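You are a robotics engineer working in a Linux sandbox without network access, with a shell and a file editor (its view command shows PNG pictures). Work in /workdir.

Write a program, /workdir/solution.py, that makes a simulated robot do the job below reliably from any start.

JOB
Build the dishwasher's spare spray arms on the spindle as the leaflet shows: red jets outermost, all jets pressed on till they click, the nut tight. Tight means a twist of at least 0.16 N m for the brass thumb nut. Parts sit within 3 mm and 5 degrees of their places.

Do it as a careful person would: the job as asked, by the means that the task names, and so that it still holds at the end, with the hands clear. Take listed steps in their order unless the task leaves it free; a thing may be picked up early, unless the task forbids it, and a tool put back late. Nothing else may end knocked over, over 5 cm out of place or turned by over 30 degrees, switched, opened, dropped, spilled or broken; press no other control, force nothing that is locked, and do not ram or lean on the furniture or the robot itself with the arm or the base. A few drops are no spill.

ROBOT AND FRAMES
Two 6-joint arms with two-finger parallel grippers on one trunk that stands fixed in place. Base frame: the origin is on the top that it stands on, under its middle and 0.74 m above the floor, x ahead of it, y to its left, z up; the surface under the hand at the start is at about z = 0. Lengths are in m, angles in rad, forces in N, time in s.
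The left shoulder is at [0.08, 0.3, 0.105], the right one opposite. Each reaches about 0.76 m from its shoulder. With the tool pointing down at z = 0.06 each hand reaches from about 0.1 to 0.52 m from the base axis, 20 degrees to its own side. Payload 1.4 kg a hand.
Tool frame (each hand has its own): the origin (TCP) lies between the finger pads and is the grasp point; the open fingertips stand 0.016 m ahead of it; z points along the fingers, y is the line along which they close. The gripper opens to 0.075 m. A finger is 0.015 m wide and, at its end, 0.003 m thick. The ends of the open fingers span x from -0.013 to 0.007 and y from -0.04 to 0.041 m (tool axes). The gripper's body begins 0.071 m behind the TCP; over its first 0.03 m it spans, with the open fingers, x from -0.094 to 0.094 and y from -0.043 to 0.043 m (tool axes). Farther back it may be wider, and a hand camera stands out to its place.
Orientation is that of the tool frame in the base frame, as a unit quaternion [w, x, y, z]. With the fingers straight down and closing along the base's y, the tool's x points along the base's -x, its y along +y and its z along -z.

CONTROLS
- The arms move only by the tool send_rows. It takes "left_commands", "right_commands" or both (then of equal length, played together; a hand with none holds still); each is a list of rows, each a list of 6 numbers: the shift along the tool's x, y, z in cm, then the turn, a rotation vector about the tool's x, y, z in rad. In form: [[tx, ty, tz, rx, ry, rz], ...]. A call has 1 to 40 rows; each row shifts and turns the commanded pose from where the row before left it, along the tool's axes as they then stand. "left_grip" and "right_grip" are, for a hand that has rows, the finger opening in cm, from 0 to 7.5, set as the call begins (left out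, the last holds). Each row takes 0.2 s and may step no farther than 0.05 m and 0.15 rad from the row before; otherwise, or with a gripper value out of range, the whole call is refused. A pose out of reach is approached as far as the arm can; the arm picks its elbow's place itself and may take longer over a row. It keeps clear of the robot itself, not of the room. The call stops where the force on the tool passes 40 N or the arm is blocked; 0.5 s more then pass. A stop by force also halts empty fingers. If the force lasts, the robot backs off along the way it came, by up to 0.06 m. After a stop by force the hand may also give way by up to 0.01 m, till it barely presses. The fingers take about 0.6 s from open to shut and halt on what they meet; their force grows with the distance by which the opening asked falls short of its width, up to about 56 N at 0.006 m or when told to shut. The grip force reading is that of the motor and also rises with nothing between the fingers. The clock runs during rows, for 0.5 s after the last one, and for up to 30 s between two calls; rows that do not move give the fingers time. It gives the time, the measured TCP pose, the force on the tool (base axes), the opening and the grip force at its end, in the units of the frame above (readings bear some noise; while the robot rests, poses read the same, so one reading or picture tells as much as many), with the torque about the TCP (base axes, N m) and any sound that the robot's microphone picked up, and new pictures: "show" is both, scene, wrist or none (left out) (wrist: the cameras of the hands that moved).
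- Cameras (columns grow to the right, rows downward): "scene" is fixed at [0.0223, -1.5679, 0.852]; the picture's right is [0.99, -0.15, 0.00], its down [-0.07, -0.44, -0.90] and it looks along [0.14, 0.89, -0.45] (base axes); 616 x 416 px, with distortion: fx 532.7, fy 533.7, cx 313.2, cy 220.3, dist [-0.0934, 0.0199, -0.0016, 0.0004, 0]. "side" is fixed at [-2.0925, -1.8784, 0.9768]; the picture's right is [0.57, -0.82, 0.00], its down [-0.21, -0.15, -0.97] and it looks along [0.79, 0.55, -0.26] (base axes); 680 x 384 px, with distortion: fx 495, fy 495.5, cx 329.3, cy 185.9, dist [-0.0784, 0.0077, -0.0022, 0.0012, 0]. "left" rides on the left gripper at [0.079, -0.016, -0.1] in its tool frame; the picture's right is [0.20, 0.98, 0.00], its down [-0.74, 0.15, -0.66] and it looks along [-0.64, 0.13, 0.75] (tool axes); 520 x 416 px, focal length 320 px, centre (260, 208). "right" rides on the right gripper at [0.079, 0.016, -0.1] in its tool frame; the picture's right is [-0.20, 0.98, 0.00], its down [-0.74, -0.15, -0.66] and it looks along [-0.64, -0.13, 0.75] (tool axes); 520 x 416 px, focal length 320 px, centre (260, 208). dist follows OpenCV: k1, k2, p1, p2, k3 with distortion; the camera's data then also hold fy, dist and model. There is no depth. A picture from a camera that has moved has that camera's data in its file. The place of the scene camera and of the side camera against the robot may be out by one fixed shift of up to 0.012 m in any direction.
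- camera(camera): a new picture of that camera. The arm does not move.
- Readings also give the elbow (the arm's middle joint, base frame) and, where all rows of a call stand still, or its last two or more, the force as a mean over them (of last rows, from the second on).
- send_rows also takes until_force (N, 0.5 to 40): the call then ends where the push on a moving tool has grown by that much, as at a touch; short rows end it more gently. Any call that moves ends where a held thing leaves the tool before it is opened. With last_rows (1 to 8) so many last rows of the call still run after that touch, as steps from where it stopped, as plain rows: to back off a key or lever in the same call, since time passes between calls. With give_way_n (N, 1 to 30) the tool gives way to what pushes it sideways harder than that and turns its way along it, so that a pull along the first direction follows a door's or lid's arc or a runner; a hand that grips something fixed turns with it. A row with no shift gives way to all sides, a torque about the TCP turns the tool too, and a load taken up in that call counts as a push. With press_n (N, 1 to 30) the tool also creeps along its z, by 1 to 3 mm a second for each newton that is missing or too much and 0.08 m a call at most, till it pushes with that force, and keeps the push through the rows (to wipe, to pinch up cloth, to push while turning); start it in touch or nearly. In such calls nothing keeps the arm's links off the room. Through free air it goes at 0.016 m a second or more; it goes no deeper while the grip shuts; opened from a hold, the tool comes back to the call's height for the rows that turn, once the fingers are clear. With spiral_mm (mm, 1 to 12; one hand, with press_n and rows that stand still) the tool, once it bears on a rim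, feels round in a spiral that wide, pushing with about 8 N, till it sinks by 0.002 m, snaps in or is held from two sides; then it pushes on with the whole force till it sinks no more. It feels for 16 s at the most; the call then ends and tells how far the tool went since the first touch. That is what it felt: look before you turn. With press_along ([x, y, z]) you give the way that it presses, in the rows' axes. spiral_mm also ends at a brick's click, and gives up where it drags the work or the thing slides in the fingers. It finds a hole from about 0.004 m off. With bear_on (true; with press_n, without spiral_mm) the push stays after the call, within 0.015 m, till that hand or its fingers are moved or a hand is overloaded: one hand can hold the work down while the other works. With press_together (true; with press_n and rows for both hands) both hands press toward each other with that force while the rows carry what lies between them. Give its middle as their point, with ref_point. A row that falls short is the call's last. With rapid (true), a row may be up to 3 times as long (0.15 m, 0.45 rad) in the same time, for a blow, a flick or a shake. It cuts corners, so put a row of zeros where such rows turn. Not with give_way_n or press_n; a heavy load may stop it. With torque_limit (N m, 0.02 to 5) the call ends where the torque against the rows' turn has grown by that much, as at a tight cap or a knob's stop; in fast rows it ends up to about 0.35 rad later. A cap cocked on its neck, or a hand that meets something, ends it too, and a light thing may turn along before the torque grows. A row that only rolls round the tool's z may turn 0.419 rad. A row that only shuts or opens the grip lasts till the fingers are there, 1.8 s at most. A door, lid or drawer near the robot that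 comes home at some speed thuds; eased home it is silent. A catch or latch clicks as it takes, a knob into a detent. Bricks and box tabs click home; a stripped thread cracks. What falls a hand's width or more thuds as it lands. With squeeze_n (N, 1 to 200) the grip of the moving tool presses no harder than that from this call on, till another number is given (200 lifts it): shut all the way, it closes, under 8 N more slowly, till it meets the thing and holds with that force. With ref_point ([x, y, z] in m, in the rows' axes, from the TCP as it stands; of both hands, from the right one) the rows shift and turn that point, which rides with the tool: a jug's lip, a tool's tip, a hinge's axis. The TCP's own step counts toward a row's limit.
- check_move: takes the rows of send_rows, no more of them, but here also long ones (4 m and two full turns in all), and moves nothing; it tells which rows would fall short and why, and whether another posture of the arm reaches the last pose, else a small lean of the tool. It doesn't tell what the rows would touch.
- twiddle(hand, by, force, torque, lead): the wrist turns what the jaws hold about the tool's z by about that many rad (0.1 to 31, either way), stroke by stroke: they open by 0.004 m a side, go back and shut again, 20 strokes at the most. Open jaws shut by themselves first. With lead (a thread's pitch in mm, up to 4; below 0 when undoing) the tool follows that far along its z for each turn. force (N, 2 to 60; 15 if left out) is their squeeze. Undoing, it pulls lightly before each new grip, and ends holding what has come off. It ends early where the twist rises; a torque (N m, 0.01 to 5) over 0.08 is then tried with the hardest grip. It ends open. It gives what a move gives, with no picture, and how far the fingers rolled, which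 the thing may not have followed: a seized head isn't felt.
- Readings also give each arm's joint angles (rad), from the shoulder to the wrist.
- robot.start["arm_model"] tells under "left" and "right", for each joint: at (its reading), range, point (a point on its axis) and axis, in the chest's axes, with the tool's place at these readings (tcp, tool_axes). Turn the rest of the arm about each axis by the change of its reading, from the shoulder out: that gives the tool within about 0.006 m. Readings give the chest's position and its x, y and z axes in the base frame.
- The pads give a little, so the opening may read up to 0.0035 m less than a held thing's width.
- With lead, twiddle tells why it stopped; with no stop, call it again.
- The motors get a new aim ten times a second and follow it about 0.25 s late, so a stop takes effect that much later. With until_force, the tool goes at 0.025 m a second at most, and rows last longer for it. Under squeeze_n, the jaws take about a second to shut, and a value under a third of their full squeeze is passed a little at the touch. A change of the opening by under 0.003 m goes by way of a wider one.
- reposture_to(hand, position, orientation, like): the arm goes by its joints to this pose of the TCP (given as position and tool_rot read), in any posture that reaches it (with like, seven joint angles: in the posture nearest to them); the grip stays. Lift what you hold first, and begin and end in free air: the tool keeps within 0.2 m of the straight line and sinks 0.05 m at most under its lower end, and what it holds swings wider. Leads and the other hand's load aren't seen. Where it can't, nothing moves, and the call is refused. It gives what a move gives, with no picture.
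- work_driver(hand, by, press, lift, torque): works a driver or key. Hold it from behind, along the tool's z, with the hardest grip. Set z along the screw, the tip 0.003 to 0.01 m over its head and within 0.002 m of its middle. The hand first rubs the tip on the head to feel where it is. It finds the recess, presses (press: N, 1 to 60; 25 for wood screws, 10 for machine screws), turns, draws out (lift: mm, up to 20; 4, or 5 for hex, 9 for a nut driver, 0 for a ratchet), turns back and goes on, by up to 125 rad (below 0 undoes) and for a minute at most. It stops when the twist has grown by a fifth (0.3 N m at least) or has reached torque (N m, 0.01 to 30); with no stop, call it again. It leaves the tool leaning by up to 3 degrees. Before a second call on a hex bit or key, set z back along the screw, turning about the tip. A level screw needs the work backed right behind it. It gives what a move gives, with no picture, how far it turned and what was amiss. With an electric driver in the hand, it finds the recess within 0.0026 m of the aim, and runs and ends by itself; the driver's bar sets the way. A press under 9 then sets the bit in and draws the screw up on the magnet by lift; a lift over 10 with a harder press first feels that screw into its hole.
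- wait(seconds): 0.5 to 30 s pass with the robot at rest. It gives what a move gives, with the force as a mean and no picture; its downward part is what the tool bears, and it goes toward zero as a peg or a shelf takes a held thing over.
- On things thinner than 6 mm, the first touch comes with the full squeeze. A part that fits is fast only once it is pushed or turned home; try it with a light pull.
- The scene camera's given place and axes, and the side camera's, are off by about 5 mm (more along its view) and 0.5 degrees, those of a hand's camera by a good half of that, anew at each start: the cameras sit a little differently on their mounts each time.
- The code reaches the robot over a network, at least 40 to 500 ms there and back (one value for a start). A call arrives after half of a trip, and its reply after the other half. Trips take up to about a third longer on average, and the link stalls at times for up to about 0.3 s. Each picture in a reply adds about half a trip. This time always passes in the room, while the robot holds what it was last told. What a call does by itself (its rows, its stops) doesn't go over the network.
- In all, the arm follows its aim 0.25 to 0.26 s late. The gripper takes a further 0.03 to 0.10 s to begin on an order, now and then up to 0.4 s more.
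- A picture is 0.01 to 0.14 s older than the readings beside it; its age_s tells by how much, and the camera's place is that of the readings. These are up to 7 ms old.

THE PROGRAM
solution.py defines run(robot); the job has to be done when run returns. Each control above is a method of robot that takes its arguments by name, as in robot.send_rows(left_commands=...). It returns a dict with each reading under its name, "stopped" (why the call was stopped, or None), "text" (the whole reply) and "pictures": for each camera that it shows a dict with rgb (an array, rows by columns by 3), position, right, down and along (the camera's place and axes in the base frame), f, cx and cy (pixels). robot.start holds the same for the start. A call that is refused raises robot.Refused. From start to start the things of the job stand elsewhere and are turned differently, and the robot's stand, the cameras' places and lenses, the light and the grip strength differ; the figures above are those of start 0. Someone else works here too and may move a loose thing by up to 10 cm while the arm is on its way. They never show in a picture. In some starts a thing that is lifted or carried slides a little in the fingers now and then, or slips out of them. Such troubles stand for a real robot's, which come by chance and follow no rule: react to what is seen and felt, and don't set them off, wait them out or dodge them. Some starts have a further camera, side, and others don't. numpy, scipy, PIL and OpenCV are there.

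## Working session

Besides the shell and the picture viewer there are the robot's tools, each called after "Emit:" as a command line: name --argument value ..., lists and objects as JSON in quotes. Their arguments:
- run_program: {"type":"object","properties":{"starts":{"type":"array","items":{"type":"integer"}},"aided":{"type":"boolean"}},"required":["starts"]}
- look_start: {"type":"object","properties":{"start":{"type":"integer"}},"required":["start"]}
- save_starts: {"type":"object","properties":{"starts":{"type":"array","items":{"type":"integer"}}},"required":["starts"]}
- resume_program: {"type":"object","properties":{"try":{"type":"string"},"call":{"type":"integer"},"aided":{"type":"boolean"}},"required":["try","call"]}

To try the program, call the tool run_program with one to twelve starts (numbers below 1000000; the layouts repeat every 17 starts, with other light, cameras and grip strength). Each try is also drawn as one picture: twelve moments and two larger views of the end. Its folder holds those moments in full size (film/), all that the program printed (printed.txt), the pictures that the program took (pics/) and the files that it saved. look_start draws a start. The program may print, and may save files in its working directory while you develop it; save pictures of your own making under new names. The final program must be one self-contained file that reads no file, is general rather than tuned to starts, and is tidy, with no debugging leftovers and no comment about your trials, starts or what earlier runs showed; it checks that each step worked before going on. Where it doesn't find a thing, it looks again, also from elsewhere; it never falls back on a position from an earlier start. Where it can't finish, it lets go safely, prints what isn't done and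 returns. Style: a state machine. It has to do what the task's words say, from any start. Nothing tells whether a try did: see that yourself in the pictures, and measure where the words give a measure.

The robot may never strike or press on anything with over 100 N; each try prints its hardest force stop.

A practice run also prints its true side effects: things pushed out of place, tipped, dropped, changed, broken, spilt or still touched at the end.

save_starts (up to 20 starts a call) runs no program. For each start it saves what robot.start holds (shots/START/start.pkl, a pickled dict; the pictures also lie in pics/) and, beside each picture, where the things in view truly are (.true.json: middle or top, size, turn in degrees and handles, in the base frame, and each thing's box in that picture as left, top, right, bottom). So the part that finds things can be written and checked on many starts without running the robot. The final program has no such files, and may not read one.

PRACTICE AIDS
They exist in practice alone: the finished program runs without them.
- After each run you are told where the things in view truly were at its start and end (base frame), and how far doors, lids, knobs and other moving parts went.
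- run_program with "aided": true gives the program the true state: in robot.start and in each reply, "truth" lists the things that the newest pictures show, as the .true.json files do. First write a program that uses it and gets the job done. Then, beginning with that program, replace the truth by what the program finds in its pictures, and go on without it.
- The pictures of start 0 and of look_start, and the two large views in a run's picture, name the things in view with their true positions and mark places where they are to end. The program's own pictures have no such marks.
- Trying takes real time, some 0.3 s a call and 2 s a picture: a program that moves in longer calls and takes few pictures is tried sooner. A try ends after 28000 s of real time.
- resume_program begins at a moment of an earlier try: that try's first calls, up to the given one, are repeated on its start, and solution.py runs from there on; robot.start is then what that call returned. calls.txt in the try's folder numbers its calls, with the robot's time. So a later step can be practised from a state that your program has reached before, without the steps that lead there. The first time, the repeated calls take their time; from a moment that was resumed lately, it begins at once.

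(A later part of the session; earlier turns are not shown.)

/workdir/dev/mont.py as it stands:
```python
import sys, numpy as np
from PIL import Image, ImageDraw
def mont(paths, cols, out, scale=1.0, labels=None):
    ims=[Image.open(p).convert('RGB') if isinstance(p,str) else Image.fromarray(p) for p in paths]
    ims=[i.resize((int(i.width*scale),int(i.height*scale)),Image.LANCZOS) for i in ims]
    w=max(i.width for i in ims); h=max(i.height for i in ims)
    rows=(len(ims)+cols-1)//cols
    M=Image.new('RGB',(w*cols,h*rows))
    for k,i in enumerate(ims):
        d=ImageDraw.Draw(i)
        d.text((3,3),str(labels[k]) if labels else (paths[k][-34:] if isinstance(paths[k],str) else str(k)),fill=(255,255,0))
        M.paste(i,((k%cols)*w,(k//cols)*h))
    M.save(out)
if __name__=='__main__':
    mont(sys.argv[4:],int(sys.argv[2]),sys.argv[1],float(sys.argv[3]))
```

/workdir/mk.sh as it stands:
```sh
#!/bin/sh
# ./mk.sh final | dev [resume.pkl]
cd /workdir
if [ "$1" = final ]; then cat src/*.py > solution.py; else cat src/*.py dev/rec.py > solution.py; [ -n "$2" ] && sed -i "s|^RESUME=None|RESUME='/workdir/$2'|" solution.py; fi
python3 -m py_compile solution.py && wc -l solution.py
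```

```bash
cd /workdir && cat src/g_job.py
```

```text
# ---------------------------------------------------------------------------- the job

# Joint postures that together show the bench in reach of a hand; the last is out of the other's way.
SURVEY = np.array([
    [0.0, -0.4, 2.0, 1.1, 1.2, -1.3], [0.8, 0.0, 1.7, 1.4, 1.9, -1.6], [0.7, -0.1, 1.8, 1.35, 1.6, 0.0],
    [0.7, -0.6, 2.1, 1.1, 1.9, 1.2], [0.9, 0.4, 1.0, 1.4, 1.9, 0.9], [0.4, 0.4, 1.2, 1.3, 1.4, 1.3],
    [0.4, 0.2, 1.4, 1.4, 1.3, 1.7], [0.7, 0.2, 1.4, 1.3, 1.2, 1.8], [0.6, -0.1, 1.6, 1.4, 1.3, 1.9],
    [0.3, -0.3, 1.9, 1.4, 1.2, 1.5], [-0.2, 0.0, 1.7, 1.3, 1.1, 1.4], [-0.5, 0.4, 1.1, 1.2, 1.2, 1.8],
    [-0.6, 0.2, 1.1, 1.4, 1.2, 1.9], [-0.7, 0.1, 1.4, 1.4, 1.2, 1.8], [-1.1, -0.3, 1.9, 1.4, 1.1, 1.7],
    [-1.0, -0.2, 1.7, 1.4, 1.2, 1.3], [-1.3, -0.4, 2.0, 1.4, 1.3, 1.8], [-1.4, -0.1, 1.8, 1.4, 1.3, 1.0],
    [-0.9, -0.2, 1.8, 1.4, 1.57, 0.0]])
PARK = SURVEY[-1]
JOINT_STEP = 0.14
AWKWARD = 2.5            # a carry that costs more is better made by way of a free spot


class Stuck(Exception):
    """The job can't go on."""


class Job:
    """The state machine. Each state is a method that returns the next one."""

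    def __init__(self, robot):
        self.robot = robot
        self.hands = [Hand(robot, side) for side in ("right", "left")]
        self.bench = Bench(self.hands)
        self.hand = self.hands[0]        # the one at work
        self.window = {}                 # for each hand, a picture masked by its open fingers only
        self.plan = None
        self.hold = None                 # of the part in the hand
        self.cleared = set()             # things that need no moving aside
        self.doubted = []                # places where a hand came and did not see its part
        self.wanted = None               # weights over the bench of where to search
        self.turning = None
        self.tight = False
        self.tries = Counter()

    def run(self):
        state = self.survey
        while state is not None:
            try:
                state = state()
            except (Halted, self.robot.Refused) as reason:
                print("stopped:", reason)
                state = self.recover if state != self.give_up else None
            except Stuck as reason:
                print("can't go on:", reason)
                state = self.give_up if state != self.give_up else None
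        undone = [kind.name for kind in PARTS if self.bench.missing(kind)] + ["tightening the nut"] * (not self.tight)
        print("not done: " + ", ".join(undone) if undone else "done")

    def count(self, what, most):
        """Counts a try at something, within the present step of the leaflet."""
        key = what, len(self.bench.stack) + len(self.bench.jets)
        self.tries[key] += 1
        if self.tries[key] > most:
            raise Stuck(f"too many tries at {what}")
        return self.tries[key]

    # -- moving and looking

    def use(self, hand):
        """Makes this the hand at work, with the other one out of its way."""
        if hand is not self.hand:
            self.park()
            self.hand = hand

    def park(self):
        if np.abs(self.hand.aim - PARK).max() > 0.01:
            self.travel(joints=PARK, opening=OPEN)

    def travel(self, pose=None, joints=None, opening=None, **options):
        """Takes the hand up, across, and down to a pose (or to a posture in the open)."""
        hand, obstacles = self.hand, Obstacles(self.bench, self.hand)
        up = column(Body(hand, hand.opening, self.hold), obstacles, *hand.planned(hand.aim), hand.aim)
        body = Body(hand, hand.opening if opening is None else opening, self.hold)
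        down = column(body, obstacles, *pose)[::-1] if joints is None else [joints]
        corners = route(body, obstacles, up[-1], down[0])
        if corners is None:
            raise Halted("no clear way")
        if len(up) > 1:
            hand.glide(up[1:])
        hand.sag = hand.sag / 2
        legs = [polyline([a, b], JOINT_STEP) for a, b in zip(corners, corners[1:]) if a is not b]
        path = np.vstack([np.vstack([leg, leg[-1]]) for leg in legs])
        hand.follow(path, rest=1, opening=opening, **(options if joints is not None else {}))
        if joints is None:
            hand.glide(down, calming=8, **options)

    def held_corners(self):
        position, axes = self.hand.now()
        return None if self.hold is None else position + self.hold.corners() @ axes.T

    def look(self):
        shot = self.hand.shot()
        self.bench.observe(shot, self.held_corners())
        return shot.locate()

    def look_at(self, points, weights):
        """Takes a picture from where it shows the most of these points."""
        view = plan_view(self.bench, self.window, points, weights, [0] * self.count("looking", 60))
        if view is None:
            raise Stuck("no place to look from")
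        self.use(view[0])
        self.travel(joints=view[1], opening=OPEN, show="wrist")
        return self.look()

    def rise(self, opening, **options):
        """Lets go, and goes straight up as far as is needed and possible."""
        hand = self.hand
        hand.grip(opening)
        self.hold = None
        hand.glide(column(Body(hand, opening), Obstacles(self.bench, hand), *hand.planned(hand.aim), hand.aim), 6, **options)

    def measure_hold(self, shot):
        """Corrects the hold by where a picture shows the part. Gives the shift, or None if it isn't seen."""
        hold, kind = self.hold, self.hold.kind
        position, axes = self.hand.pose(shot.prepare().joints)
        upward = axes @ hold.axes[:, 2]
        top = position + axes @ hold.foot + kind.height * upward
        if kind.is_jet:
            pixel, contrast = find_dot(shot, top, kind.hole, 0.005)
            seen = contrast > 0.04
        else:
            fitted, quality = trace_part(shot, kind, top, 0.006, upward)
            pixel, seen = shot.project(fitted), quality > 0.45
        if not seen:
            return None
        ray = shot.ray(pixel)
        shift = shot.place + ray * ((top - shot.place) @ upward) / (ray @ upward) - top
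        hold.foot = hold.foot + shift @ axes
        if kind.is_arm:
            bar = axes @ hold.axes[:, 0]
            yaw = np.arctan2(bar[1], bar[0])
            found, score = bar_yaw(shot, kind, top + shift, yaw + np.radians(np.arange(-20, 20, 0.4)))
            if score > 0.4:
                hold.axes = hold.axes @ rotation((found - yaw) * UP)
        return shift

    def holds(self, kind):
        return -0.004 < self.hand.opening - 2 * kind.radius < 0.002

    def held_foot(self):
        position, axes = self.hand.now()
        return position + axes @ self.hold.foot

    def lower(self, foot, **tolerances):
        return self.hand.settle(*self.hold.tool_pose(foot, self.plan.place_yaw), **tolerances)

    # -- states: finding out

    def survey(self):
        self.count("the survey", 3)
        for hand in self.hands:
            if np.abs(hand.aim - hand.chain.home).max() < 0.05:
                lifts = hand.now()[0] + np.array([[0, 0, 0.02], [0, 0, 0.04], [-0.01, 0, 0.06]])
                hand.follow(hand.solve(lifts, tool_axes(0.0, np.array([0.05, 0.2, 0.35])), hand.joints)[0])
                hand.anchor()
        self.hands[1].follow(polyline([self.hands[1].aim, PARK], JOINT_STEP))
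        shots = []
        for hand in self.hands:
            for posture in SURVEY:
                hand.follow(polyline([hand.aim, posture], JOINT_STEP), rest=2, show="wrist")
                shots.append(hand.shot())
            self.window[hand] = copy(shots[-1]).prepare()
            self.window[hand].clear = cv2.erode(self.window[hand].clear, np.ones((41, 41)), borderValue=0)
        return self.choose if self.bench.survey(shots) else self.survey

    def search(self):
        """Looks where a part is most likely to be, and wherever no picture has shown the bench yet."""
        points = self.bench.axis(0) + BENCH_GRID
        if self.wanted is None:
            self.wanted = self.bench.unseen + 0.02
            if self.doubted:
                self.wanted += 4 * np.exp(-(np.linalg.norm((points - self.doubted[-1])[:, :2], axis=1) / 0.1) ** 2)
            self.wanted *= (np.min([np.linalg.norm(points - h.chain.shoulder, axis=1) for h in self.hands], 0) < 0.66) & \
                (points[:, 0] > 0.03)
        shot = self.look_at(points, self.wanted)
        self.wanted *= np.where(shot.shows(points), 0.15, 1)
        self.wanted *= np.where(replace(self.window[self.hand], place=shot.place, axes=shot.axes).shows(points), 0.6, 1)
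        return self.choose

    def choose(self):
        """Decides what comes next."""
        bench = self.bench
        kind = next((kind for kind in PARTS if bench.missing(kind)), None)
        if kind is None:
            return self.inspect
        if not bench.loose(kind):
            return self.search
        if kind is WIDE and any(len(bench.loose(k)) < bench.missing(k) for k in PARTS) and self.tries["stocktaking"] < 8:
            self.tries["stocktaking"] += 1
            return self.search
        self.wanted = None
        self.count("the " + kind.name, 40)
        if kind is WIDE and self.plan_clearing():
            return self.fetch
        tolerance = 0.035 if kind in (BUSH, NUT) else 0.15
        astray = [arm for arm in bench.yaws if abs(bench.astray(arm)) > tolerance and self.tries[arm, kind] < 4]
        later = bench.foreseen(kind) if astray else bench
        self.plan = plan_fitting(later, bench.loose(kind)[:bench.missing(kind)], goals_for(later, kind))
        if self.plan.cost > AWKWARD:
            relay = plan_relay(bench, self.plan.thing, self.plan.goal.nipple)
            if relay is not None and relay.cost < self.plan.cost:
                self.plan = relay
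                return self.fetch
        if self.plan.cost == np.inf:
            yaws = plan_unblocking(bench, [self.plan.thing])
            if yaws is None:
                raise Stuck(f"no hand can get at the {kind.name}")
            self.turning = max(((arm, yaws[arm] - bench.yaws[arm]) for arm in yaws), key=lambda turn: abs(turn[1]))
            return self.turn_arm
        if astray:
            self.tries[astray[0], kind] += 1
            self.turning = astray[0], bench.astray(astray[0])
            return self.turn_arm
        return self.fetch

    def plan_clearing(self):
        """Plans to move aside a part that the arms would hinder once they are on. False if there is none."""
        for kind in PARTS[PARTS.index(WIDE) + 1:]:
            later = self.bench.foreseen(kind)
            things = [thing for thing in self.bench.loose(kind)[:kind.count] if thing not in self.cleared]
            plans = carries(later, things, goals_for(later, kind)) if things else {}
            for thing in things:
                cost = min(plan.cost for plan in plans.values() if plan.thing is thing)
                self.plan = plan_relay(self.bench, thing) if cost > AWKWARD else None
                if self.plan is not None and self.plan.cost < cost + 1:
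                    return True
                self.cleared.add(thing)
        return False

    # -- states: carrying

    def fetch(self):
        """Goes above the part, and makes sure that it still lies there."""
        plan, thing = self.plan, self.plan.thing
        self.use(plan.hand)
        top, yaw = thing.top.copy(), thing.yaw
        self.travel(plan.hold.tool_pose(thing.foot + HOVER * UP, plan.pick_yaw), opening=plan.opening, show="wrist")
        shot = self.look()
        if not thing.seen_in(shot.joints) and all(np.linalg.norm(top - place) > 0.01 for place in self.doubted):
            print(f"the {thing.kind.name} isn't where it was")
            self.doubted.append(top)
            thing.strike_off()
            return self.choose
        joints = self.hand.solve(*plan.hold.tool_pose(thing.foot, plan.pick_yaw))[0]
        clear = Obstacles(self.bench, self.hand, thing).clearance(*Body(self.hand, plan.opening).at(joints))
        if np.linalg.norm(thing.top - top) > 0.005 or abs(wrap(thing.yaw - yaw, np.pi)) > 0.1 or clear < 0.001:
            return self.choose
        return self.grasp

    def grasp(self):
        hand, plan, thing = self.hand, self.plan, self.plan.thing
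        position, axes = plan.hold.tool_pose(thing.foot, plan.pick_yaw)
        hand.settle(position + (thing.kind.height - thing.kind.grip + 0.002) * UP, axes, 0.002, 0.003, tries=2)
        if hand.settle(position, axes, 0.0012)[2] < 0.004:
            hand.grip(0, show="wrist")
        thing.strike_off()
        if not self.holds(thing.kind):
            print(f"the fingers didn't get the {thing.kind.name}")
            self.doubted.append(thing.top)
            self.rise(plan.opening, show="wrist")
            self.look()
            return self.choose
        position, axes = hand.now()
        self.hold = replace(plan.hold, foot=(thing.foot - position) @ axes * [1, 0, 1],
                            axes=axes.T @ rotation(plan.pick_yaw * UP))
        self.measure_hold(hand.shot())
        return self.carry

    def carry(self):
        """Brings the part above its goal, and looks at both."""
        self.count("carrying", 30)
        plan, kind = self.plan, self.hold.kind
        if plan.goal.nipple:
            plan.goal.foot = self.bench.nipple(*plan.goal.nipple) - NIPPLE * UP
        cost, plan.place_yaw = place_options(self.bench, self.hand, [self.hold], plan.goal)[0]
        if cost == np.inf:
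            return self.find_spot
        planned = plan.goal.foot
        self.travel(self.hold.tool_pose(planned + plan.goal.hover * UP, plan.place_yaw), show="wrist")
        shot = self.look()
        if not self.holds(kind):
            return self.recover
        shift = self.measure_hold(shot)
        if plan.goal.aside:
            return self.put_down
        if shift is None:
            print(f"the {kind.name} has shifted in the fingers")
            return self.find_spot
        if plan.goal.nipple:
            plan.goal.foot = self.bench.nipple(*plan.goal.nipple) - NIPPLE * UP
            return self.press if np.linalg.norm(plan.goal.foot - planned) < 0.01 else self.carry
        plan.goal.foot = self.bench.axis(kind.seat)
        return self.start_nut if kind is NUT else self.thread

    def find_spot(self):
        """The part can't be fitted as it is held, so it is to be put down."""
        for spot in free_spots(self.bench, self.hold.kind):
            if place_options(self.bench, self.hand, [self.hold], spot)[0][0] < np.inf:
                self.plan.goal = spot
                return self.carry
        raise Stuck("no free spot on the mat")

    def put_down(self):
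        kind, foot = self.hold.kind, self.plan.goal.foot
        self.lower(foot + 0.008 * UP, sideways=0.003, upright=0.003, tries=2)
        self.lower(foot, sideways=0.003, upright=0.001, tries=2)
        self.rise(2 * kind.radius + ROOMY, show="wrist")
        self.look()
        if all(np.linalg.norm(thing.foot - foot) > 0.02 for thing in self.bench.loose(kind)):
            self.doubted.append(foot)
        return self.choose

    # -- states: fitting

    def thread(self):
        """Lowers a part over the spindle's tip and shoulder to its seat."""
        kind, bench = self.hold.kind, self.bench
        self.lower(bench.axis(SPINDLE_TIP + 0.004), sideways=0.001, upright=0.003)
        for z in (0.102, 0.092, kind.seat + 0.003):
            for offset in [np.zeros(3), *(0.0015 * level(np.arange(4) * np.pi / 2))]:
                sag = self.hand.sag
                if self.lower(bench.axis(z) + offset, sideways=0.0015, upright=0.002, tries=2)[2] < 0.0035:
                    break
                self.hand.sag = sag
            else:
                print(f"the {kind.name} doesn't slide down")
                self.lower(bench.axis(SPINDLE_TIP + 0.013), tries=1)
                return self.carry if self.count("threading", 6) % 2 else self.find_spot
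        if not self.holds(kind):
            return self.recover
        bench.stack.append(kind)
        if kind.is_arm:
            bench.yaws[kind] = self.plan.place_yaw
        self.rise(2 * kind.radius + ROOMY, show="wrist")
        return self.check_stack

    def check_stack(self):
        """Makes sure by a picture that the last part sits on the spindle."""
        bench, shot = self.bench, self.look()
        top = bench.axis(bench.stack[-1].seat + bench.stack[-1].height)
        for _ in range(3):
            if bench.spindle.seen_in(shot.joints):
                return self.choose
            shot = self.look_at(circle(top, 0.02, count=8)[0] + 0.01 * UP, np.ones(8))
        if not bench.spindle.seen_in(shot.joints):
            print(f"the {bench.stack[-1].name} isn't on the spindle")
            bench.yaws.pop(bench.stack.pop(), None)
            self.doubted.append(top)
        return self.choose

    def press(self):
        """Presses a jet onto its nipple till it clicks."""
        hand, kind, goal = self.hand, self.hold.kind, self.plan.goal
        hand.heard.clear()
        self.lower(goal.foot + (NIPPLE + 0.003) * UP, sideways=0.001, upright=0.002)
        for depth in np.arange(0.0, 0.025, 0.004):
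            if not hand.hears("snap"):
                hand.glide(hand.line(*self.hold.tool_pose(goal.foot - depth * UP, self.plan.place_yaw), 0.002), calming=3)
        if not hand.hears("snap"):
            print(f"the {kind.name} didn't click")
            hand.glide(hand.line(*self.hold.tool_pose(goal.foot + goal.hover * UP, self.plan.place_yaw), 0.005))
            return self.carry if self.count("pressing", 8) % 2 else self.find_spot
        self.bench.jets[goal.nipple] = kind
        hand.glide(hand.line(*hand.now(), 0.005))
        self.rise(2 * kind.radius + ROOMY, show="wrist")
        self.look()
        return self.choose

    def turn_arm(self):
        """Turns an arm on the spindle, with a finger on each side of its bar."""
        bench, (arm, angle) = self.bench, self.turning
        self.count("turning the arms", 20)
        for angle in np.clip(angle, -0.8, 0.8) * np.array([1, 0.5, 0.25]):
            if (found := plan_turn(bench, arm, angle)) is not None:
                break
        else:
            print(f"no hand can turn the {arm.name} just now")
            return self.choose
        (hand, hold), target, foot = found, bench.yaws[arm] + angle, bench.axis(arm.seat)
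        self.use(hand)
        planned, width = bench.yaws[arm], 2 * arm.half_width
        self.travel(hold.tool_pose(foot + 0.03 * UP, planned), opening=width + ROOMY, show="wrist")
        self.look()
        if abs(bench.yaws[arm] - planned) > 0.06:
            return self.choose
        hand.settle(*hold.tool_pose(foot, bench.yaws[arm]), 0.002, 0.002, tries=2)
        arc = np.linspace(bench.yaws[arm], target, int(abs(angle) / 0.04) + 3)
        hand.glide(hand.solve(*hold.tool_pose(foot, np.r_[[arc[0]] * 3, arc]), hand.aim)[0], opening=width + 0.002)
        hand.settle(*hold.tool_pose(foot, target), 0.001, 0.003, tries=2)
        bench.yaws[arm] = target
        self.rise(width + ROOMY, show="wrist")
        self.look()
        return self.choose

    def nut_arc(self, z, first, last, shift=0.0):
        """Joint waypoints that turn the held nut between two shares of a stroke."""
        shares = np.linspace(first, last, int(abs(last - first) * 13) + 2)[1:]
        yaws = self.plan.place_yaw - shares * YAWS[STROKE]
        return self.hand.solve(*self.plan.hold.tool_pose(self.bench.axis(z) + shift, yaws))[0]

    def start_nut(self):
        """Presses the nut lightly on the spindle's tip, and turns it till the thread takes it."""
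        hand, bench = self.hand, self.bench
        self.plan.hold = self.hold
        self.lower(bench.axis(SPINDLE_TIP + 0.004), sideways=0.0008, upright=0.002)
        hand.glide(hand.line(*self.hold.tool_pose(bench.axis(SPINDLE_TIP - 0.008), self.plan.place_yaw), 0.002), calming=3)
        hand.follow(self.nut_arc(SPINDLE_TIP - 0.013, 0, 1), rest=1)
        if self.held_foot()[2] > NUT_CATCHES + 0.003:
            print("the thread didn't take the nut")
            hand.follow(self.nut_arc(SPINDLE_TIP - 0.004, 1, -0.05))
            self.lower(bench.axis(SPINDLE_TIP + 0.013), tries=1)
            return self.carry if self.count("starting the nut", 8) % 2 else self.find_spot
        bench.stack.append(NUT)
        self.hold = None
        hand.glide(hand.line(*hand.now(), 0.005))
        return self.screw

    def regrip_nut(self, z, shift):
        """Opens, goes back by a stroke, and gives how far the hand then is off the nut."""
        hand, hold = self.hand, self.plan.hold
        done = wrap(self.plan.place_yaw - heading_of(hand.planned(hand.aim)[1] @ hold.axes @ tool_axes(0.0, 0.0)))
        hand.follow(np.vstack([[hand.aim] * 3, self.nut_arc(z, done / YAWS[STROKE], 0, shift)]), rest=1,
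                    opening=2 * NUT.radius + ROOMY)
        position, axes = hand.now()
        return position + axes @ hold.foot - self.bench.axis(z)

    def screw(self):
        """Runs the nut down stroke by stroke till it bears, and then tightens it."""
        hand, shift, z = self.hand, np.zeros(3), NUT_CATCHES
        for _ in range(32):
            z = max(NUT.seat, z - NUT_PITCH * YAWS[STROKE] / (2 * np.pi))
            shift = np.clip(shift - 0.4 * self.regrip_nut(z, shift), -0.005, 0.005)
            hand.follow(np.vstack([[hand.aim] * 5, self.nut_arc(z, 0, 1)]), rest=1, opening=0, squeeze_n=35)
            if hand.twist > 0.24:
                self.regrip_nut(z, shift)
                hand.grip(0)
                for share in np.arange(0, 0.7, 0.035):
                    hand.follow(self.nut_arc(z, share, share + 0.035), rest=2)
                    if hand.twist > 0.45:
                        self.tight = True
                        self.rise(2 * NUT.radius + ROOMY, show="wrist")
                        return self.check_stack
        raise Stuck("the nut doesn't come tight")

    # -- states: ending

    def inspect(self):
        """A last look at how the arms stand."""
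        bench = self.bench
        for arm in bench.yaws:
            for _ in range(3):
                if arm not in bench.arms_seen:
                    self.look_at(np.array([bench.nipple(arm, d) + 0.012 * UP for d in arm.nipples]), np.ones(len(arm.nipples)))
            if abs(bench.astray(arm)) > 0.05 and self.tries[arm, None] < 4:
                self.tries[arm, None] += 1
                self.turning = arm, bench.astray(arm)
                return self.turn_arm
        self.park()
        return None

    def recover(self):
        """After a stop or a slip: finds out what the hand holds, and goes on from there."""
        self.count("recovering", 10)
        if self.bench.spindle is None:
            return self.survey
        self.hand.sag = np.zeros(6)
        if self.hold is not None and self.holds(self.hold.kind):
            return self.carry
        if self.hold is not None:
            print(f"the {self.hold.kind.name} has slipped from the fingers")
            self.doubted.append(self.held_foot())
        self.rise(min(OPEN, max(self.hand.opening + SNUG, 0.03)), show="wrist")
        self.look()
        return self.choose

    def give_up(self):
        """Puts down what the hand holds, and takes it clear."""
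        self.tries.clear()
        if self.hold is not None:
            self.find_spot()
            self.carry()
            self.put_down()
        if self.bench.spindle is not None:
            self.rise(min(OPEN, self.hand.opening + SNUG))
            self.park()
        return None


def run(robot):
    Job(robot).run()
```

```bash
cd /workdir && cat dev/rec.py dev/data.py dev/ev_plan.py; ls dev runs
```

```text
# ======================= DEV ONLY =======================
import pickle as _pk, time as _tm, functools as _ft, traceback as _tb
np.set_printoptions(precision=1,suppress=True,linewidth=200)
_NM={RING:'slide ring',WIDE:'wide wash arm',BUSH:'spacer bush',THIN:'thin rinse arm',NUT:'brass thumb nut',BLUE:'wash jet',RED:'drive jet',YELLOW:'rinse jet'}
_LOG=open('log.txt','w')
def _log(*a): _LOG.write(' '.join(map(str,a))+'\n'); _LOG.flush()
class Recorder:
    def __init__(s,r): s._r=r; s.start=r.start; s.Refused=r.Refused; s.log=[('start',{},s.strip(r.start))]; s.n=0; s.last=r.start; s.truth=[]; s.clock=0
    def strip(s,d): return {k:({c:{a:b for a,b in p.items() if a!='rgb'} for c,p in v.items()} if k=='pictures' else v) for k,v in d.items() if k!='text' or d.get('stopped') or d.get('heard')}
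    def __getattr__(s,name):
        def call(**kw):
            s.n+=1
            try: d=getattr(s._r,name)(**kw)
            except s.Refused as e: s.log.append((name,None,str(e))); raise
            s.log.append((name,{k:(len(v) if k.endswith('commands') else v) for k,v in kw.items()},s.strip(d))); s.last=d; s.clock=d.get('clock',s.clock)
            if d.get('pictures'): s.truth=d.get('truth',[])
            if d.get('heard') or d.get('stopped'): _log('      #%d'%s.n,'HEARD',d.get('heard'),'STOP',d.get('stopped'))
            return d
        return call
    def dump(s): _pk.dump(s.log,open('calls.pkl','wb'))
def _near(rob,kind,centre):
    c=[t for t in rob.truth if t['name']==_NM[kind]]
    if not c: return ''
    t=min(c,key=lambda t:np.linalg.norm(t['centre']-centre)); return 'true-believed %s tilt %s yaw %s'%(1000*(np.array(t['centre'])-centre),t['tilt'],t['yaw'])
def _wrap(cls,name,after):
    f=getattr(cls,name)
    @_ft.wraps(f)
    def g(self,*a,**k):
        r=f(self,*a,**k); after(self,r,*a,**k); return r
    setattr(cls,name,g)
def _state(name):
    f=getattr(Job,name)
    @_ft.wraps(f)
    def g(self):
        _log('#%d t=%.0f cpu=%.0f'%(self.robot.n,self.robot.clock,_tm.process_time()),name.upper()); 
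        if name=='choose' and self.hold is None:
            rb=self.robot; self.robot=None
            for h in self.hands: h.robot=None; h.reply={}
            try: _pk.dump(_plain(self),open('job_%03d.pkl'%rb.n,'wb'))
            finally:
                self.robot=rb
                for h in self.hands: h.robot=rb
        r=f(self); p=self.plan
        if name=='choose' and r==self.fetch: _log('   plan',p.thing.kind.name,p.hand.side,'cost %.1f tilt %.2f open %.0f'%(p.cost,p.hold.tilt,p.opening*1e3),'at',p.thing.top*1e3,'yaw %.0f'%np.degrees(p.pick_yaw),'->',p.goal.foot*1e3,'aside'*p.goal.aside)
        if name=='choose' and r==self.turn_arm: _log('   turn',self.turning[0].name,'%.1f'%np.degrees(self.turning[1]))
        if name=='fetch': _log('   ',_near(self.robot,p.thing.kind,p.thing.top-p.thing.kind.height/2*UP))
        return r
    setattr(Job,name,g)
import io as _io
_KINDS={k.name:k for k in PARTS+(SPINDLE,)}
class _P(_pk.Pickler):
    def persistent_id(s,o):
        if isinstance(o,Kind): return ('kind',o.name)
        if isinstance(o,type) and o.__name__ in globals() and globals()[o.__name__] is o and o.__module__==Job.__module__: return ('class',o.__name__)
    def reducer_override(s,o):
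        if type(o).__module__==Job.__module__ and not isinstance(o,(type,Kind)) and hasattr(o,'__dict__') and not callable(o):
            import copyreg; return copyreg._reconstructor,(type(o),object,None),dict(o.__dict__)
        return NotImplemented
class _U(_pk.Unpickler):
    def persistent_load(s,p): return _KINDS[p[1]] if p[0]=='kind' else globals()[p[1]]
def _plain(job):
    j=copy(job); j.window={h:replace(w,rgb=None,tones=None,clear=np.packbits(w.clear>.5)) for h,w in job.window.items()}; b=_io.BytesIO(); _P(b).dump(j); return b.getvalue()
def _restore(path):
    j=_U(_io.BytesIO(_pk.load(open(path,'rb')))).load()
    for w in j.window.values(): w.clear=np.unpackbits(w.clear).reshape(416,520).astype(np.float32)
    return j
for _n in [n for n in 'survey search choose fetch grasp carry find_spot put_down thread check_stack press turn_arm start_nut screw inspect recover give_up upend tumble nudge'.split() if hasattr(Job,n)]: _state(_n)
_wrap(Hand,'settle',lambda h,r,p,*a,**k:_log('      settle #%d z %.0f miss'%(h.robot.n,p[2]*1e3),r*1e3,'sag',(h.sag*1e3).round()))
def _mh(j,r,shot):
    p,R=j.hand.pose(shot.joints); h=j.hold; _log('      held #%d'%j.robot.n,'shift',None if r is None else r@R*1e3,'foot',h.foot*1e3,'w %.1f'%(j.hand.opening*1e3),_near(j.robot,h.kind,p+R@(h.foot+h.kind.height/2*h.axes[:,2])))
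_wrap(Job,'measure_hold',_mh)
def _lk(j,shot):
    b=j.bench; sp=[s for s in b.spindle.sightings if s.joints is shot.joints]
    _log('      look #%d'%j.robot.n,'spindle',[(1e3*(s.at_height(b.spindle.top[2]+s.lift)-b.spindle.top)[:2],round(s.quality,2)) for s in sp],'arms',[(a.name[:4],round(float(np.degrees(b.yaws[a])),1),[(t['yaw'],t['tilt']) for t in j.robot.truth if t['name']==a.name]) for a in b.arms_seen],'new',[(t.kind.name,t.top*1e3) for t in b.things if len(t.sightings)==1 and t.seen_in(shot.joints)])
_wrap(Job,'look',_lk)
_wrap(Job,'regrip_nut',lambda j,r,z,s:_log('      regrip #%d z %.1f'%(j.robot.n,z*1e3),r*1e3,'twist before',j.robot.log[-2][2].get(j.hand.side+'_wrist_torque')))
_print=print
def print(*a): _log('!!!',*a); _print(*a)
RESUME=None
def run(robot):
    robot=Recorder(robot)
    try:
        if RESUME:
            job=_restore(RESUME); job.robot=robot; robot.n=int(RESUME.split('_')[-1][:-4])
            for h in job.hands: h.robot=robot
            job.survey=job.choose
        else: job=Job(robot)
        job.run(); _print('clock',robot.clock,'cpu %.0f'%_tm.process_time(),'calls',robot.n)
    except Exception: _log(_tb.format_exc()); raise
    finally: robot.dump()
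import sys,glob,pickle,os,importlib.util
os.environ.setdefault('OMP_NUM_THREADS','1')
sys.path.insert(0,'dev')
import numpy as np,cv2
from mont import mont
np.set_printoptions(precision=2,suppress=True,linewidth=220)
def module():
    src=''.join(open(f).read() for f in sorted(glob.glob('src/*.py'))); name=f'/tmp/sol_{os.getpid()}.py'; open(name,'w').write(src)
    spec=importlib.util.spec_from_file_location('sol',name); m=importlib.util.module_from_spec(spec); sys.modules['sol']=m; spec.loader.exec_module(m); return m
S=module()
KIND={'slide ring':'ring','wide wash arm':'wide','spacer bush':'bush','thin rinse arm':'thin','brass thumb nut':'nut','wash jet':'blue','drive jet':'red','rinse jet':'yellow'}
class Fake:
    class Refused(Exception): pass
    def __init__(s,st): s.start=st
def folder(n): return (glob.glob(f'runs/023_start{n}')+glob.glob(f'runs/024_start{n}'))[0]
def truth(n):
    log=pickle.load(open(folder(n%17)+'/calls.pkl','rb')); T={}
    for _,_,d in log:
        for t in d.get('truth',[]):
            k=[k for k in T if k[0]==t['name'] and np.hypot(k[1]-t['centre'][0],k[2]-t['centre'][1])<.012]
            if k: del T[k[0]]
            T[(t['name'],*t['centre'][:2])]=t
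    T=list(T.values()); tag=[t for t in T if t['name']=='push pin']; y=tag[0]['centre'][1]-.385; X={'rack tag':.474,'top rail':.369,'spray face':.269,'shot glass rack':.369}; x=[t['centre'][0]-X[t['name']] for t in T if t['name'] in X][0]
    out=[(KIND[t['name']],np.array(t['centre'][:2]+[t['foot_top_z'][1]]),np.radians(t['yaw']),t['tilt']) for t in T if t['name'] in KIND]
    return out+[('spindle',np.array([.3887+x,-.0602+y,.009]),0,0)]
def load(n):
    f=folder(n); log=pickle.load(open(f+'/calls.pkl','rb')); sh=pickle.load(open(f+'/shots.pkl','rb')); fake=Fake(log[0][2])
    H={s:S.Hand(fake,s) for s in('right','left')}; P=sorted(p for p in glob.glob(f+'/pics/*.png') if '/000_' not in p); assert len(P)==len(sh)
    shots=[]
    for p,(side,q,w,k,_) in zip(P,sh):
        h=H[side]; pic=log[k][2]['pictures'][side]; ax=h.picture_axes(pic)@h.mount[1].T; qr=h.chain.inverse(pic['position']-ax@h.mount[0],ax,q)[0]; e=(qr-q)/np.radians([0.2,0.05,0.03,0.06,0.12,0.07])
        shots.append(S.Shot(h,cv2.imread(p)[...,::-1].copy(),qr+h.bending(qr)-S.PLAY*np.clip(e,-1,1),w,pic['f'],np.array([259.5,207.5])).locate())
    return H,shots
import sys,time; sys.path.insert(0,'dev')
from refcal import *
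KN={v:k for k,v in NAME.items()}
def job(n):
    log=pickle.load(open(folder(n)+'/calls.pkl','rb')); fake=Fake(log[0][2]); L,mat,E=pickle.load(open(f'dev/map{n}.pkl','rb'))
    J=S.Job(fake); B=J.bench
    for h in J.hands: h.error=E[h.side]
    for k,p,yaw,_ in truth(n): B.things.append(S.Thing(KN[k],p,yaw,[S.Sighting(KN[k],None,None,None,1)]*3))
    B.spindle=B.things[-1]; B.mat=B.spindle.top[:2]+np.array([[-.175,-.345],[.134,.345]]); return J
def way(B,h,q,pose,balls):
    O=S.Obstacles(B,h); up=S.column(balls,O,*h.planned(q),q); dn=S.column(balls,O,*pose); w=S.route(balls,O,up[-1],dn[-1])
    if w is None: return dn[0],-99
    return dn[0],int(1000*O.clearance(*balls.at(S.polyline(w,.03)),True).min())
if __name__=='__main__':
  for n in map(int,sys.argv[1:]):
    J=job(n); B=J.bench; t0=time.time(); out=[]; Q={h:S.PARK for h in B.hands}
    while True:
        try: st=J.choose()
        except S.Stuck as e: out.append('STUCK '+str(e)); break
        if st==J.inspect: break
        if st==J.turn_arm:
            a,g=J.turning; g=np.clip(g,-.8,.8); out.append('TURN %s %.0f %s'%(NAME[a],np.degrees(g),S.plan_turn(B,a,g) is not None)); B.yaws[a]+=g; continue
        p=J.plan; k=p.thing.kind; h=p.hand
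        for o in B.hands:
            if o is not h: Q[o]=S.PARK
        q,w1=way(B,h,Q[h],p.hold.tool_pose(p.thing.foot+S.HOVER*S.UP,p.pick_yaw),S.Body(h,p.opening)); p.thing.strike_off()
        Q[h],w2=way(B,h,h.solve(*p.hold.tool_pose(p.thing.foot,p.pick_yaw))[0],p.hold.tool_pose(p.goal.foot+p.goal.hover*S.UP,p.place_yaw),S.Body(h,2*k.radius,p.hold))
        out.append(f"{'ASIDE-'*p.goal.aside}{NAME[k][:2]}{h.side[0].upper()}{p.hold.tilt*100:.0f}:{p.cost:.1f}"+(f"({w1},{w2})" if min(w1,w2)<15 else '')+('!yaw%d'%np.degrees(S.wrap(p.place_yaw-p.goal.yaw,np.pi)) if k.is_arm and abs(S.wrap(p.place_yaw-p.goal.yaw,np.pi))>.01 else ''))
        if p.goal.aside: B.things.append(S.Thing(k,p.goal.foot+k.height*S.UP,p.place_yaw,p.thing.sightings)); continue
        if k.is_jet: B.jets[p.goal.nipple]=k
        else: B.stack.append(k)
        if k.is_arm: B.yaws[k]=p.place_yaw
    print(n,'%.0fs'%(time.time()-t0),' '.join(out),'| fix',[S.plan_turn(B,a,.1) is not None for a in B.yaws],flush=True)
dev:
cal.pkl
cal1.py
cal2.py
cal3.py
data.py
ev_plan.py
ev_round.py
ev_round2.py
ev_survey.py
glob_fit.py
lib0.py
lib1.py
lib2.py
map0.pkl
map1.pkl
map10.pkl
map11.pkl
map12.pkl
map13.pkl
map14.pkl
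map15.pkl
map16.pkl
map2.pkl
map3.pkl
map4.pkl
map5.pkl
map6.pkl
map7.pkl
map8.pkl
map9.pkl
mont.py
obs.pkl
obs.py
rec.py
ref.pkl
refcal.py
survey.pkl
survey_design.py
survey_opt.py
tips.pkl
views.py

runs:
002_start1
003_start9
004_start9
005_start9
006_start9
007_start16
007_start4
007_start9
008_start16
008_start9
009_start16
009_start9
010_start9
011_start9
012_start9
013_start9
014_start4
014_start9
015_start9
016_start9
017_start9
018_start9
019_start9
020_start9
021_start9
022_start9
023_start0
023_start1
023_start10
023_start11
023_start2
023_start3
023_start4
023_start5
023_start6
023_start7
023_start8
023_start9
024_start12
024_start13
024_start14
024_start15
024_start16
```

```bash
cd /workdir && ./mk.sh dev
```

```text
2001 solution.py
```

Emit:
run_program --starts '[9,4,0]' --aided true

```text
start 9: the program ran to its end; ended at 2042 s after 597 calls; force stops 0; side effects: none; picture: runs/025_start9/film.png
truly, at the start (base frame, m): slide ring middle [0.454, 0.255, 0.008], turned 77.0 degrees; wide wash arm middle [0.14, 0.075, 0.013], turned -96.0 degrees; spacer bush middle [0.503, -0.366, 0.011], turned 35.0 degrees; thin rinse arm middle [0.508, -0.31, 0.013], turned -177.0 degrees; brass thumb nut middle [0.297, -0.047, 0.011], turned -104.0 degrees; wash jet middle [0.317, 0.088, 0.011], turned -45.0 degrees; wash jet middle [0.505, 0.083, 0.011], turned 117.0 degrees; wash jet middle [0.527, 0.22, 0.01], turned 12.0 degrees; wash jet middle [0.507, -0.084, 0.011], turned -112.0 degrees; drive jet middle [0.382, 0.014, 0.011], turned 24.0 degrees; drive jet middle [0.5, -0.126, 0.011], turned 40.0 degrees; rinse jet middle [0.367, -0.237, 0.011], turned 134.0 degrees; rinse jet middle [0.34, -0.171, 0.011], turned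 -174.0 degrees; rinse jet middle [0.231, -0.303, 0.011], turned 158.0 degrees; rinse jet middle [0.169, -0.264, 0.008], turned -123.0 degrees; push pin middle [0.409, 0.385, 0.024], turned -90.0 degrees
truly, at the end (base frame, m): slide ring middle [0.389, -0.06, 0.034], turned 30.0 degrees; wide wash arm middle [0.388, -0.06, 0.051], turned -90.0 degrees; spacer bush middle [0.389, -0.06, 0.072], turned 142.0 degrees; thin rinse arm middle [0.389, -0.06, 0.09], turned -178.0 degrees; brass thumb nut middle [0.246, 0.009, 0.011], turned -87.0 degrees; wash jet middle [0.389, -0.153, 0.064], turned -30.0 degrees; wash jet middle [0.388, -0.005, 0.064], turned 59.0 degrees; wash jet middle [0.388, 0.033, 0.064], turned 14.0 degrees; wash jet middle [0.389, -0.115, 0.064], turned -79.0 degrees; drive jet middle [0.388, 0.071, 0.064], turned -29.0 degrees; drive jet middle [0.389, -0.191, 0.064], turned 62.0 degrees; rinse jet middle [0.451, -0.058, 0.101], turned 71.0 degrees; rinse jet middle [0.238, 0.092, 0.011], turned -88.0 degrees; rinse jet middle [0.327, -0.062, 0.101], turned -160.0 degrees; rinse jet middle [0.169, -0.264, 0.008], turned -123.0 degrees; push pin middle [0.259, 0.385, 0.024], turned -90.0 degrees
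the brass thumb nut isn't where it was
the red drive jet didn't click
the yellow rinse jet didn't click
the yellow rinse jet didn't click
the yellow rinse jet didn't click
the yellow rinse jet didn't click
the yellow rinse jet didn't click
the yellow rinse jet didn't click
the yellow rinse jet didn't click
the yellow rinse jet didn't click
the yellow rinse jet didn't click
the yellow rinse jet didn't click
the yellow rinse jet didn't click
the yellow rinse jet didn't click
can't go on: too many tries at pressing
not done: yellow rinse jet, brass thumb nut, tightening the nut
clock 2041.7 cpu 119 calls 597

start 4: the program ran to its end; ended at 1938 s after 548 calls; force stops 0; side effects: none; picture: runs/025_start4/film.png
truly, at the start (base frame, m): slide ring middle [0.331, 0.377, 0.008], turned -8.0 degrees; wide wash arm middle [0.257, 0.211, 0.016], turned -89.0 degrees; spacer bush middle [0.281, -0.046, 0.011], turned -75.0 degrees; thin rinse arm middle [0.209, -0.202, 0.013], turned -179.0 degrees; brass thumb nut middle [0.424, -0.134, 0.011], turned -92.0 degrees; wash jet middle [0.376, 0.096, 0.011], turned 116.0 degrees; wash jet middle [0.346, -0.011, 0.011], turned -49.0 degrees; wash jet middle [0.304, 0.03, 0.011], turned 176.0 degrees; wash jet middle [0.415, 0.367, 0.011], turned 32.0 degrees; drive jet middle [0.417, 0.229, 0.011], turned -61.0 degrees; drive jet middle [0.448, -0.061, 0.011], turned 9.0 degrees; rinse jet middle [0.491, 0.052, 0.011], turned -12.0 degrees; rinse jet middle [0.336, -0.26, 0.011], turned 174.0 degrees; rinse jet middle [0.364, 0.146, 0.011], turned 63.0 degrees; rinse jet middle [0.38, -0.075, 0.011], turned 167.0 degrees; rack tag middle [0.474, 0.453, 0.02], turned -90.0 degrees
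truly, at the end (base frame, m): slide ring middle [0.389, 0.04, 0.034], turned -145.0 degrees; wide wash arm middle [0.389, 0.04, 0.051], turned -91.0 degrees; spacer bush middle [0.389, 0.04, 0.072], turned -62.0 degrees; thin rinse arm middle [0.389, 0.04, 0.09], turned 0.0 degrees; brass thumb nut middle [0.389, 0.04, 0.107], turned -138.0 degrees; wash jet middle [0.388, -0.015, 0.064], turned 101.0 degrees; wash jet middle [0.387, -0.053, 0.064], turned 27.0 degrees; wash jet middle [0.389, 0.095, 0.064], turned 163.0 degrees; wash jet middle [0.39, 0.133, 0.064], turned -59.0 degrees; drive jet middle [0.391, 0.171, 0.064], turned 165.0 degrees; drive jet middle [0.387, -0.091, 0.064], turned 74.0 degrees; rinse jet middle [0.277, 0.04, 0.101], turned 156.0 degrees; rinse jet middle [0.327, 0.04, 0.101], turned 141.0 degrees; push pin middle [0.259, 0.485, 0.024], turned -90.0 degrees; push pin middle [0.309, 0.485, 0.024], turned -90.0 degrees; face gasket middle [0.179, -0.575, 0.014], turned -90.0 degrees
the yellow rinse jet isn't where it was
the fingers didn't get the yellow rinse jet
the thin rinse arm has shifted in the fingers
the yellow rinse jet didn't click
the yellow rinse jet didn't click
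the yellow rinse jet isn't where it was
the yellow rinse jet isn't where it was
the thread didn't take the nut
stopped: stopped in row 20 (right hand): the held thing left the tool; the commanded pose is now the measured one
not done: tightening the nut
clock 1938.1 cpu 136 calls 548

start 0: the program ran to its end; ended at 1895 s after 524 calls; force stops 0; side effects: none; picture: runs/025_start0/film.png
truly, at the start (base frame, m): slide ring middle [0.399, 0.206, 0.008], turned -128.0 degrees; wide wash arm middle [0.215, 0.001, 0.016], turned 159.0 degrees; spacer bush middle [0.489, -0.436, 0.008], turned 86.0 degrees; thin rinse arm middle [0.17, -0.227, 0.013], turned -94.0 degrees; brass thumb nut middle [0.356, -0.238, 0.011], turned 13.0 degrees; wash jet middle [0.301, 0.184, 0.011], turned 164.0 degrees; wash jet middle [0.439, 0.008, 0.011], turned -169.0 degrees; wash jet middle [0.426, -0.176, 0.011], turned 172.0 degrees; drive jet middle [0.472, 0.143, 0.011], turned 143.0 degrees; drive jet middle [0.421, -0.125, 0.011], turned -151.0 degrees; rinse jet middle [0.299, -0.452, 0.011], turned 18.0 degrees; rinse jet middle [0.331, -0.417, 0.011], turned 180.0 degrees; rinse jet middle [0.282, -0.39, 0.011], turned -10.0 degrees; rack tag middle [0.424, 0.303, 0.02], turned -90.0 degrees; push pin middle [0.359, 0.335, 0.024], turned -90.0 degrees; rack tag middle [0.424, 0.345, 0.02], turned -90.0 degrees
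truly, at the end (base frame, m): wide wash arm middle [0.339, -0.11, 0.051], turned 90.0 degrees; thin rinse arm middle [0.339, -0.11, 0.09], turned -180.0 degrees; brass thumb nut middle [0.339, -0.11, 0.107], turned 102.0 degrees; wash jet middle [0.338, -0.017, 0.064], turned 105.0 degrees; wash jet middle [0.339, -0.203, 0.064], turned -157.0 degrees; wash jet middle [0.338, -0.055, 0.064], turned -159.0 degrees; wash jet middle [0.339, -0.165, 0.064], turned -172.0 degrees; drive jet middle [0.338, 0.021, 0.064], turned -23.0 degrees; drive jet middle [0.339, -0.241, 0.064], turned -108.0 degrees; rinse jet middle [0.227, -0.11, 0.101], turned 78.0 degrees; rinse jet middle [0.277, -0.11, 0.101], turned -166.0 degrees; top rail middle [0.319, 0.445, 0.009], turned 0.0 degrees; top rail middle [0.319, 0.393, 0.009], turned 0.0 degrees; shot glass rack middle [0.319, 0.62, 0.033], turned -90.0 degrees; spray face middle [0.219, -0.72, 0.008], turned -90.0 degrees; face gasket middle [0.129, -0.725, 0.014], turned -90.0 degrees
the slide ring isn't where it was
the slide ring isn't where it was
the yellow rinse jet didn't click
the yellow rinse jet didn't click
the yellow rinse jet isn't where it was
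the yellow rinse jet isn't where it was
the yellow rinse jet isn't where it was
the yellow rinse jet didn't click
the yellow rinse jet didn't click
done
clock 1895.2 cpu 110 calls 524
```

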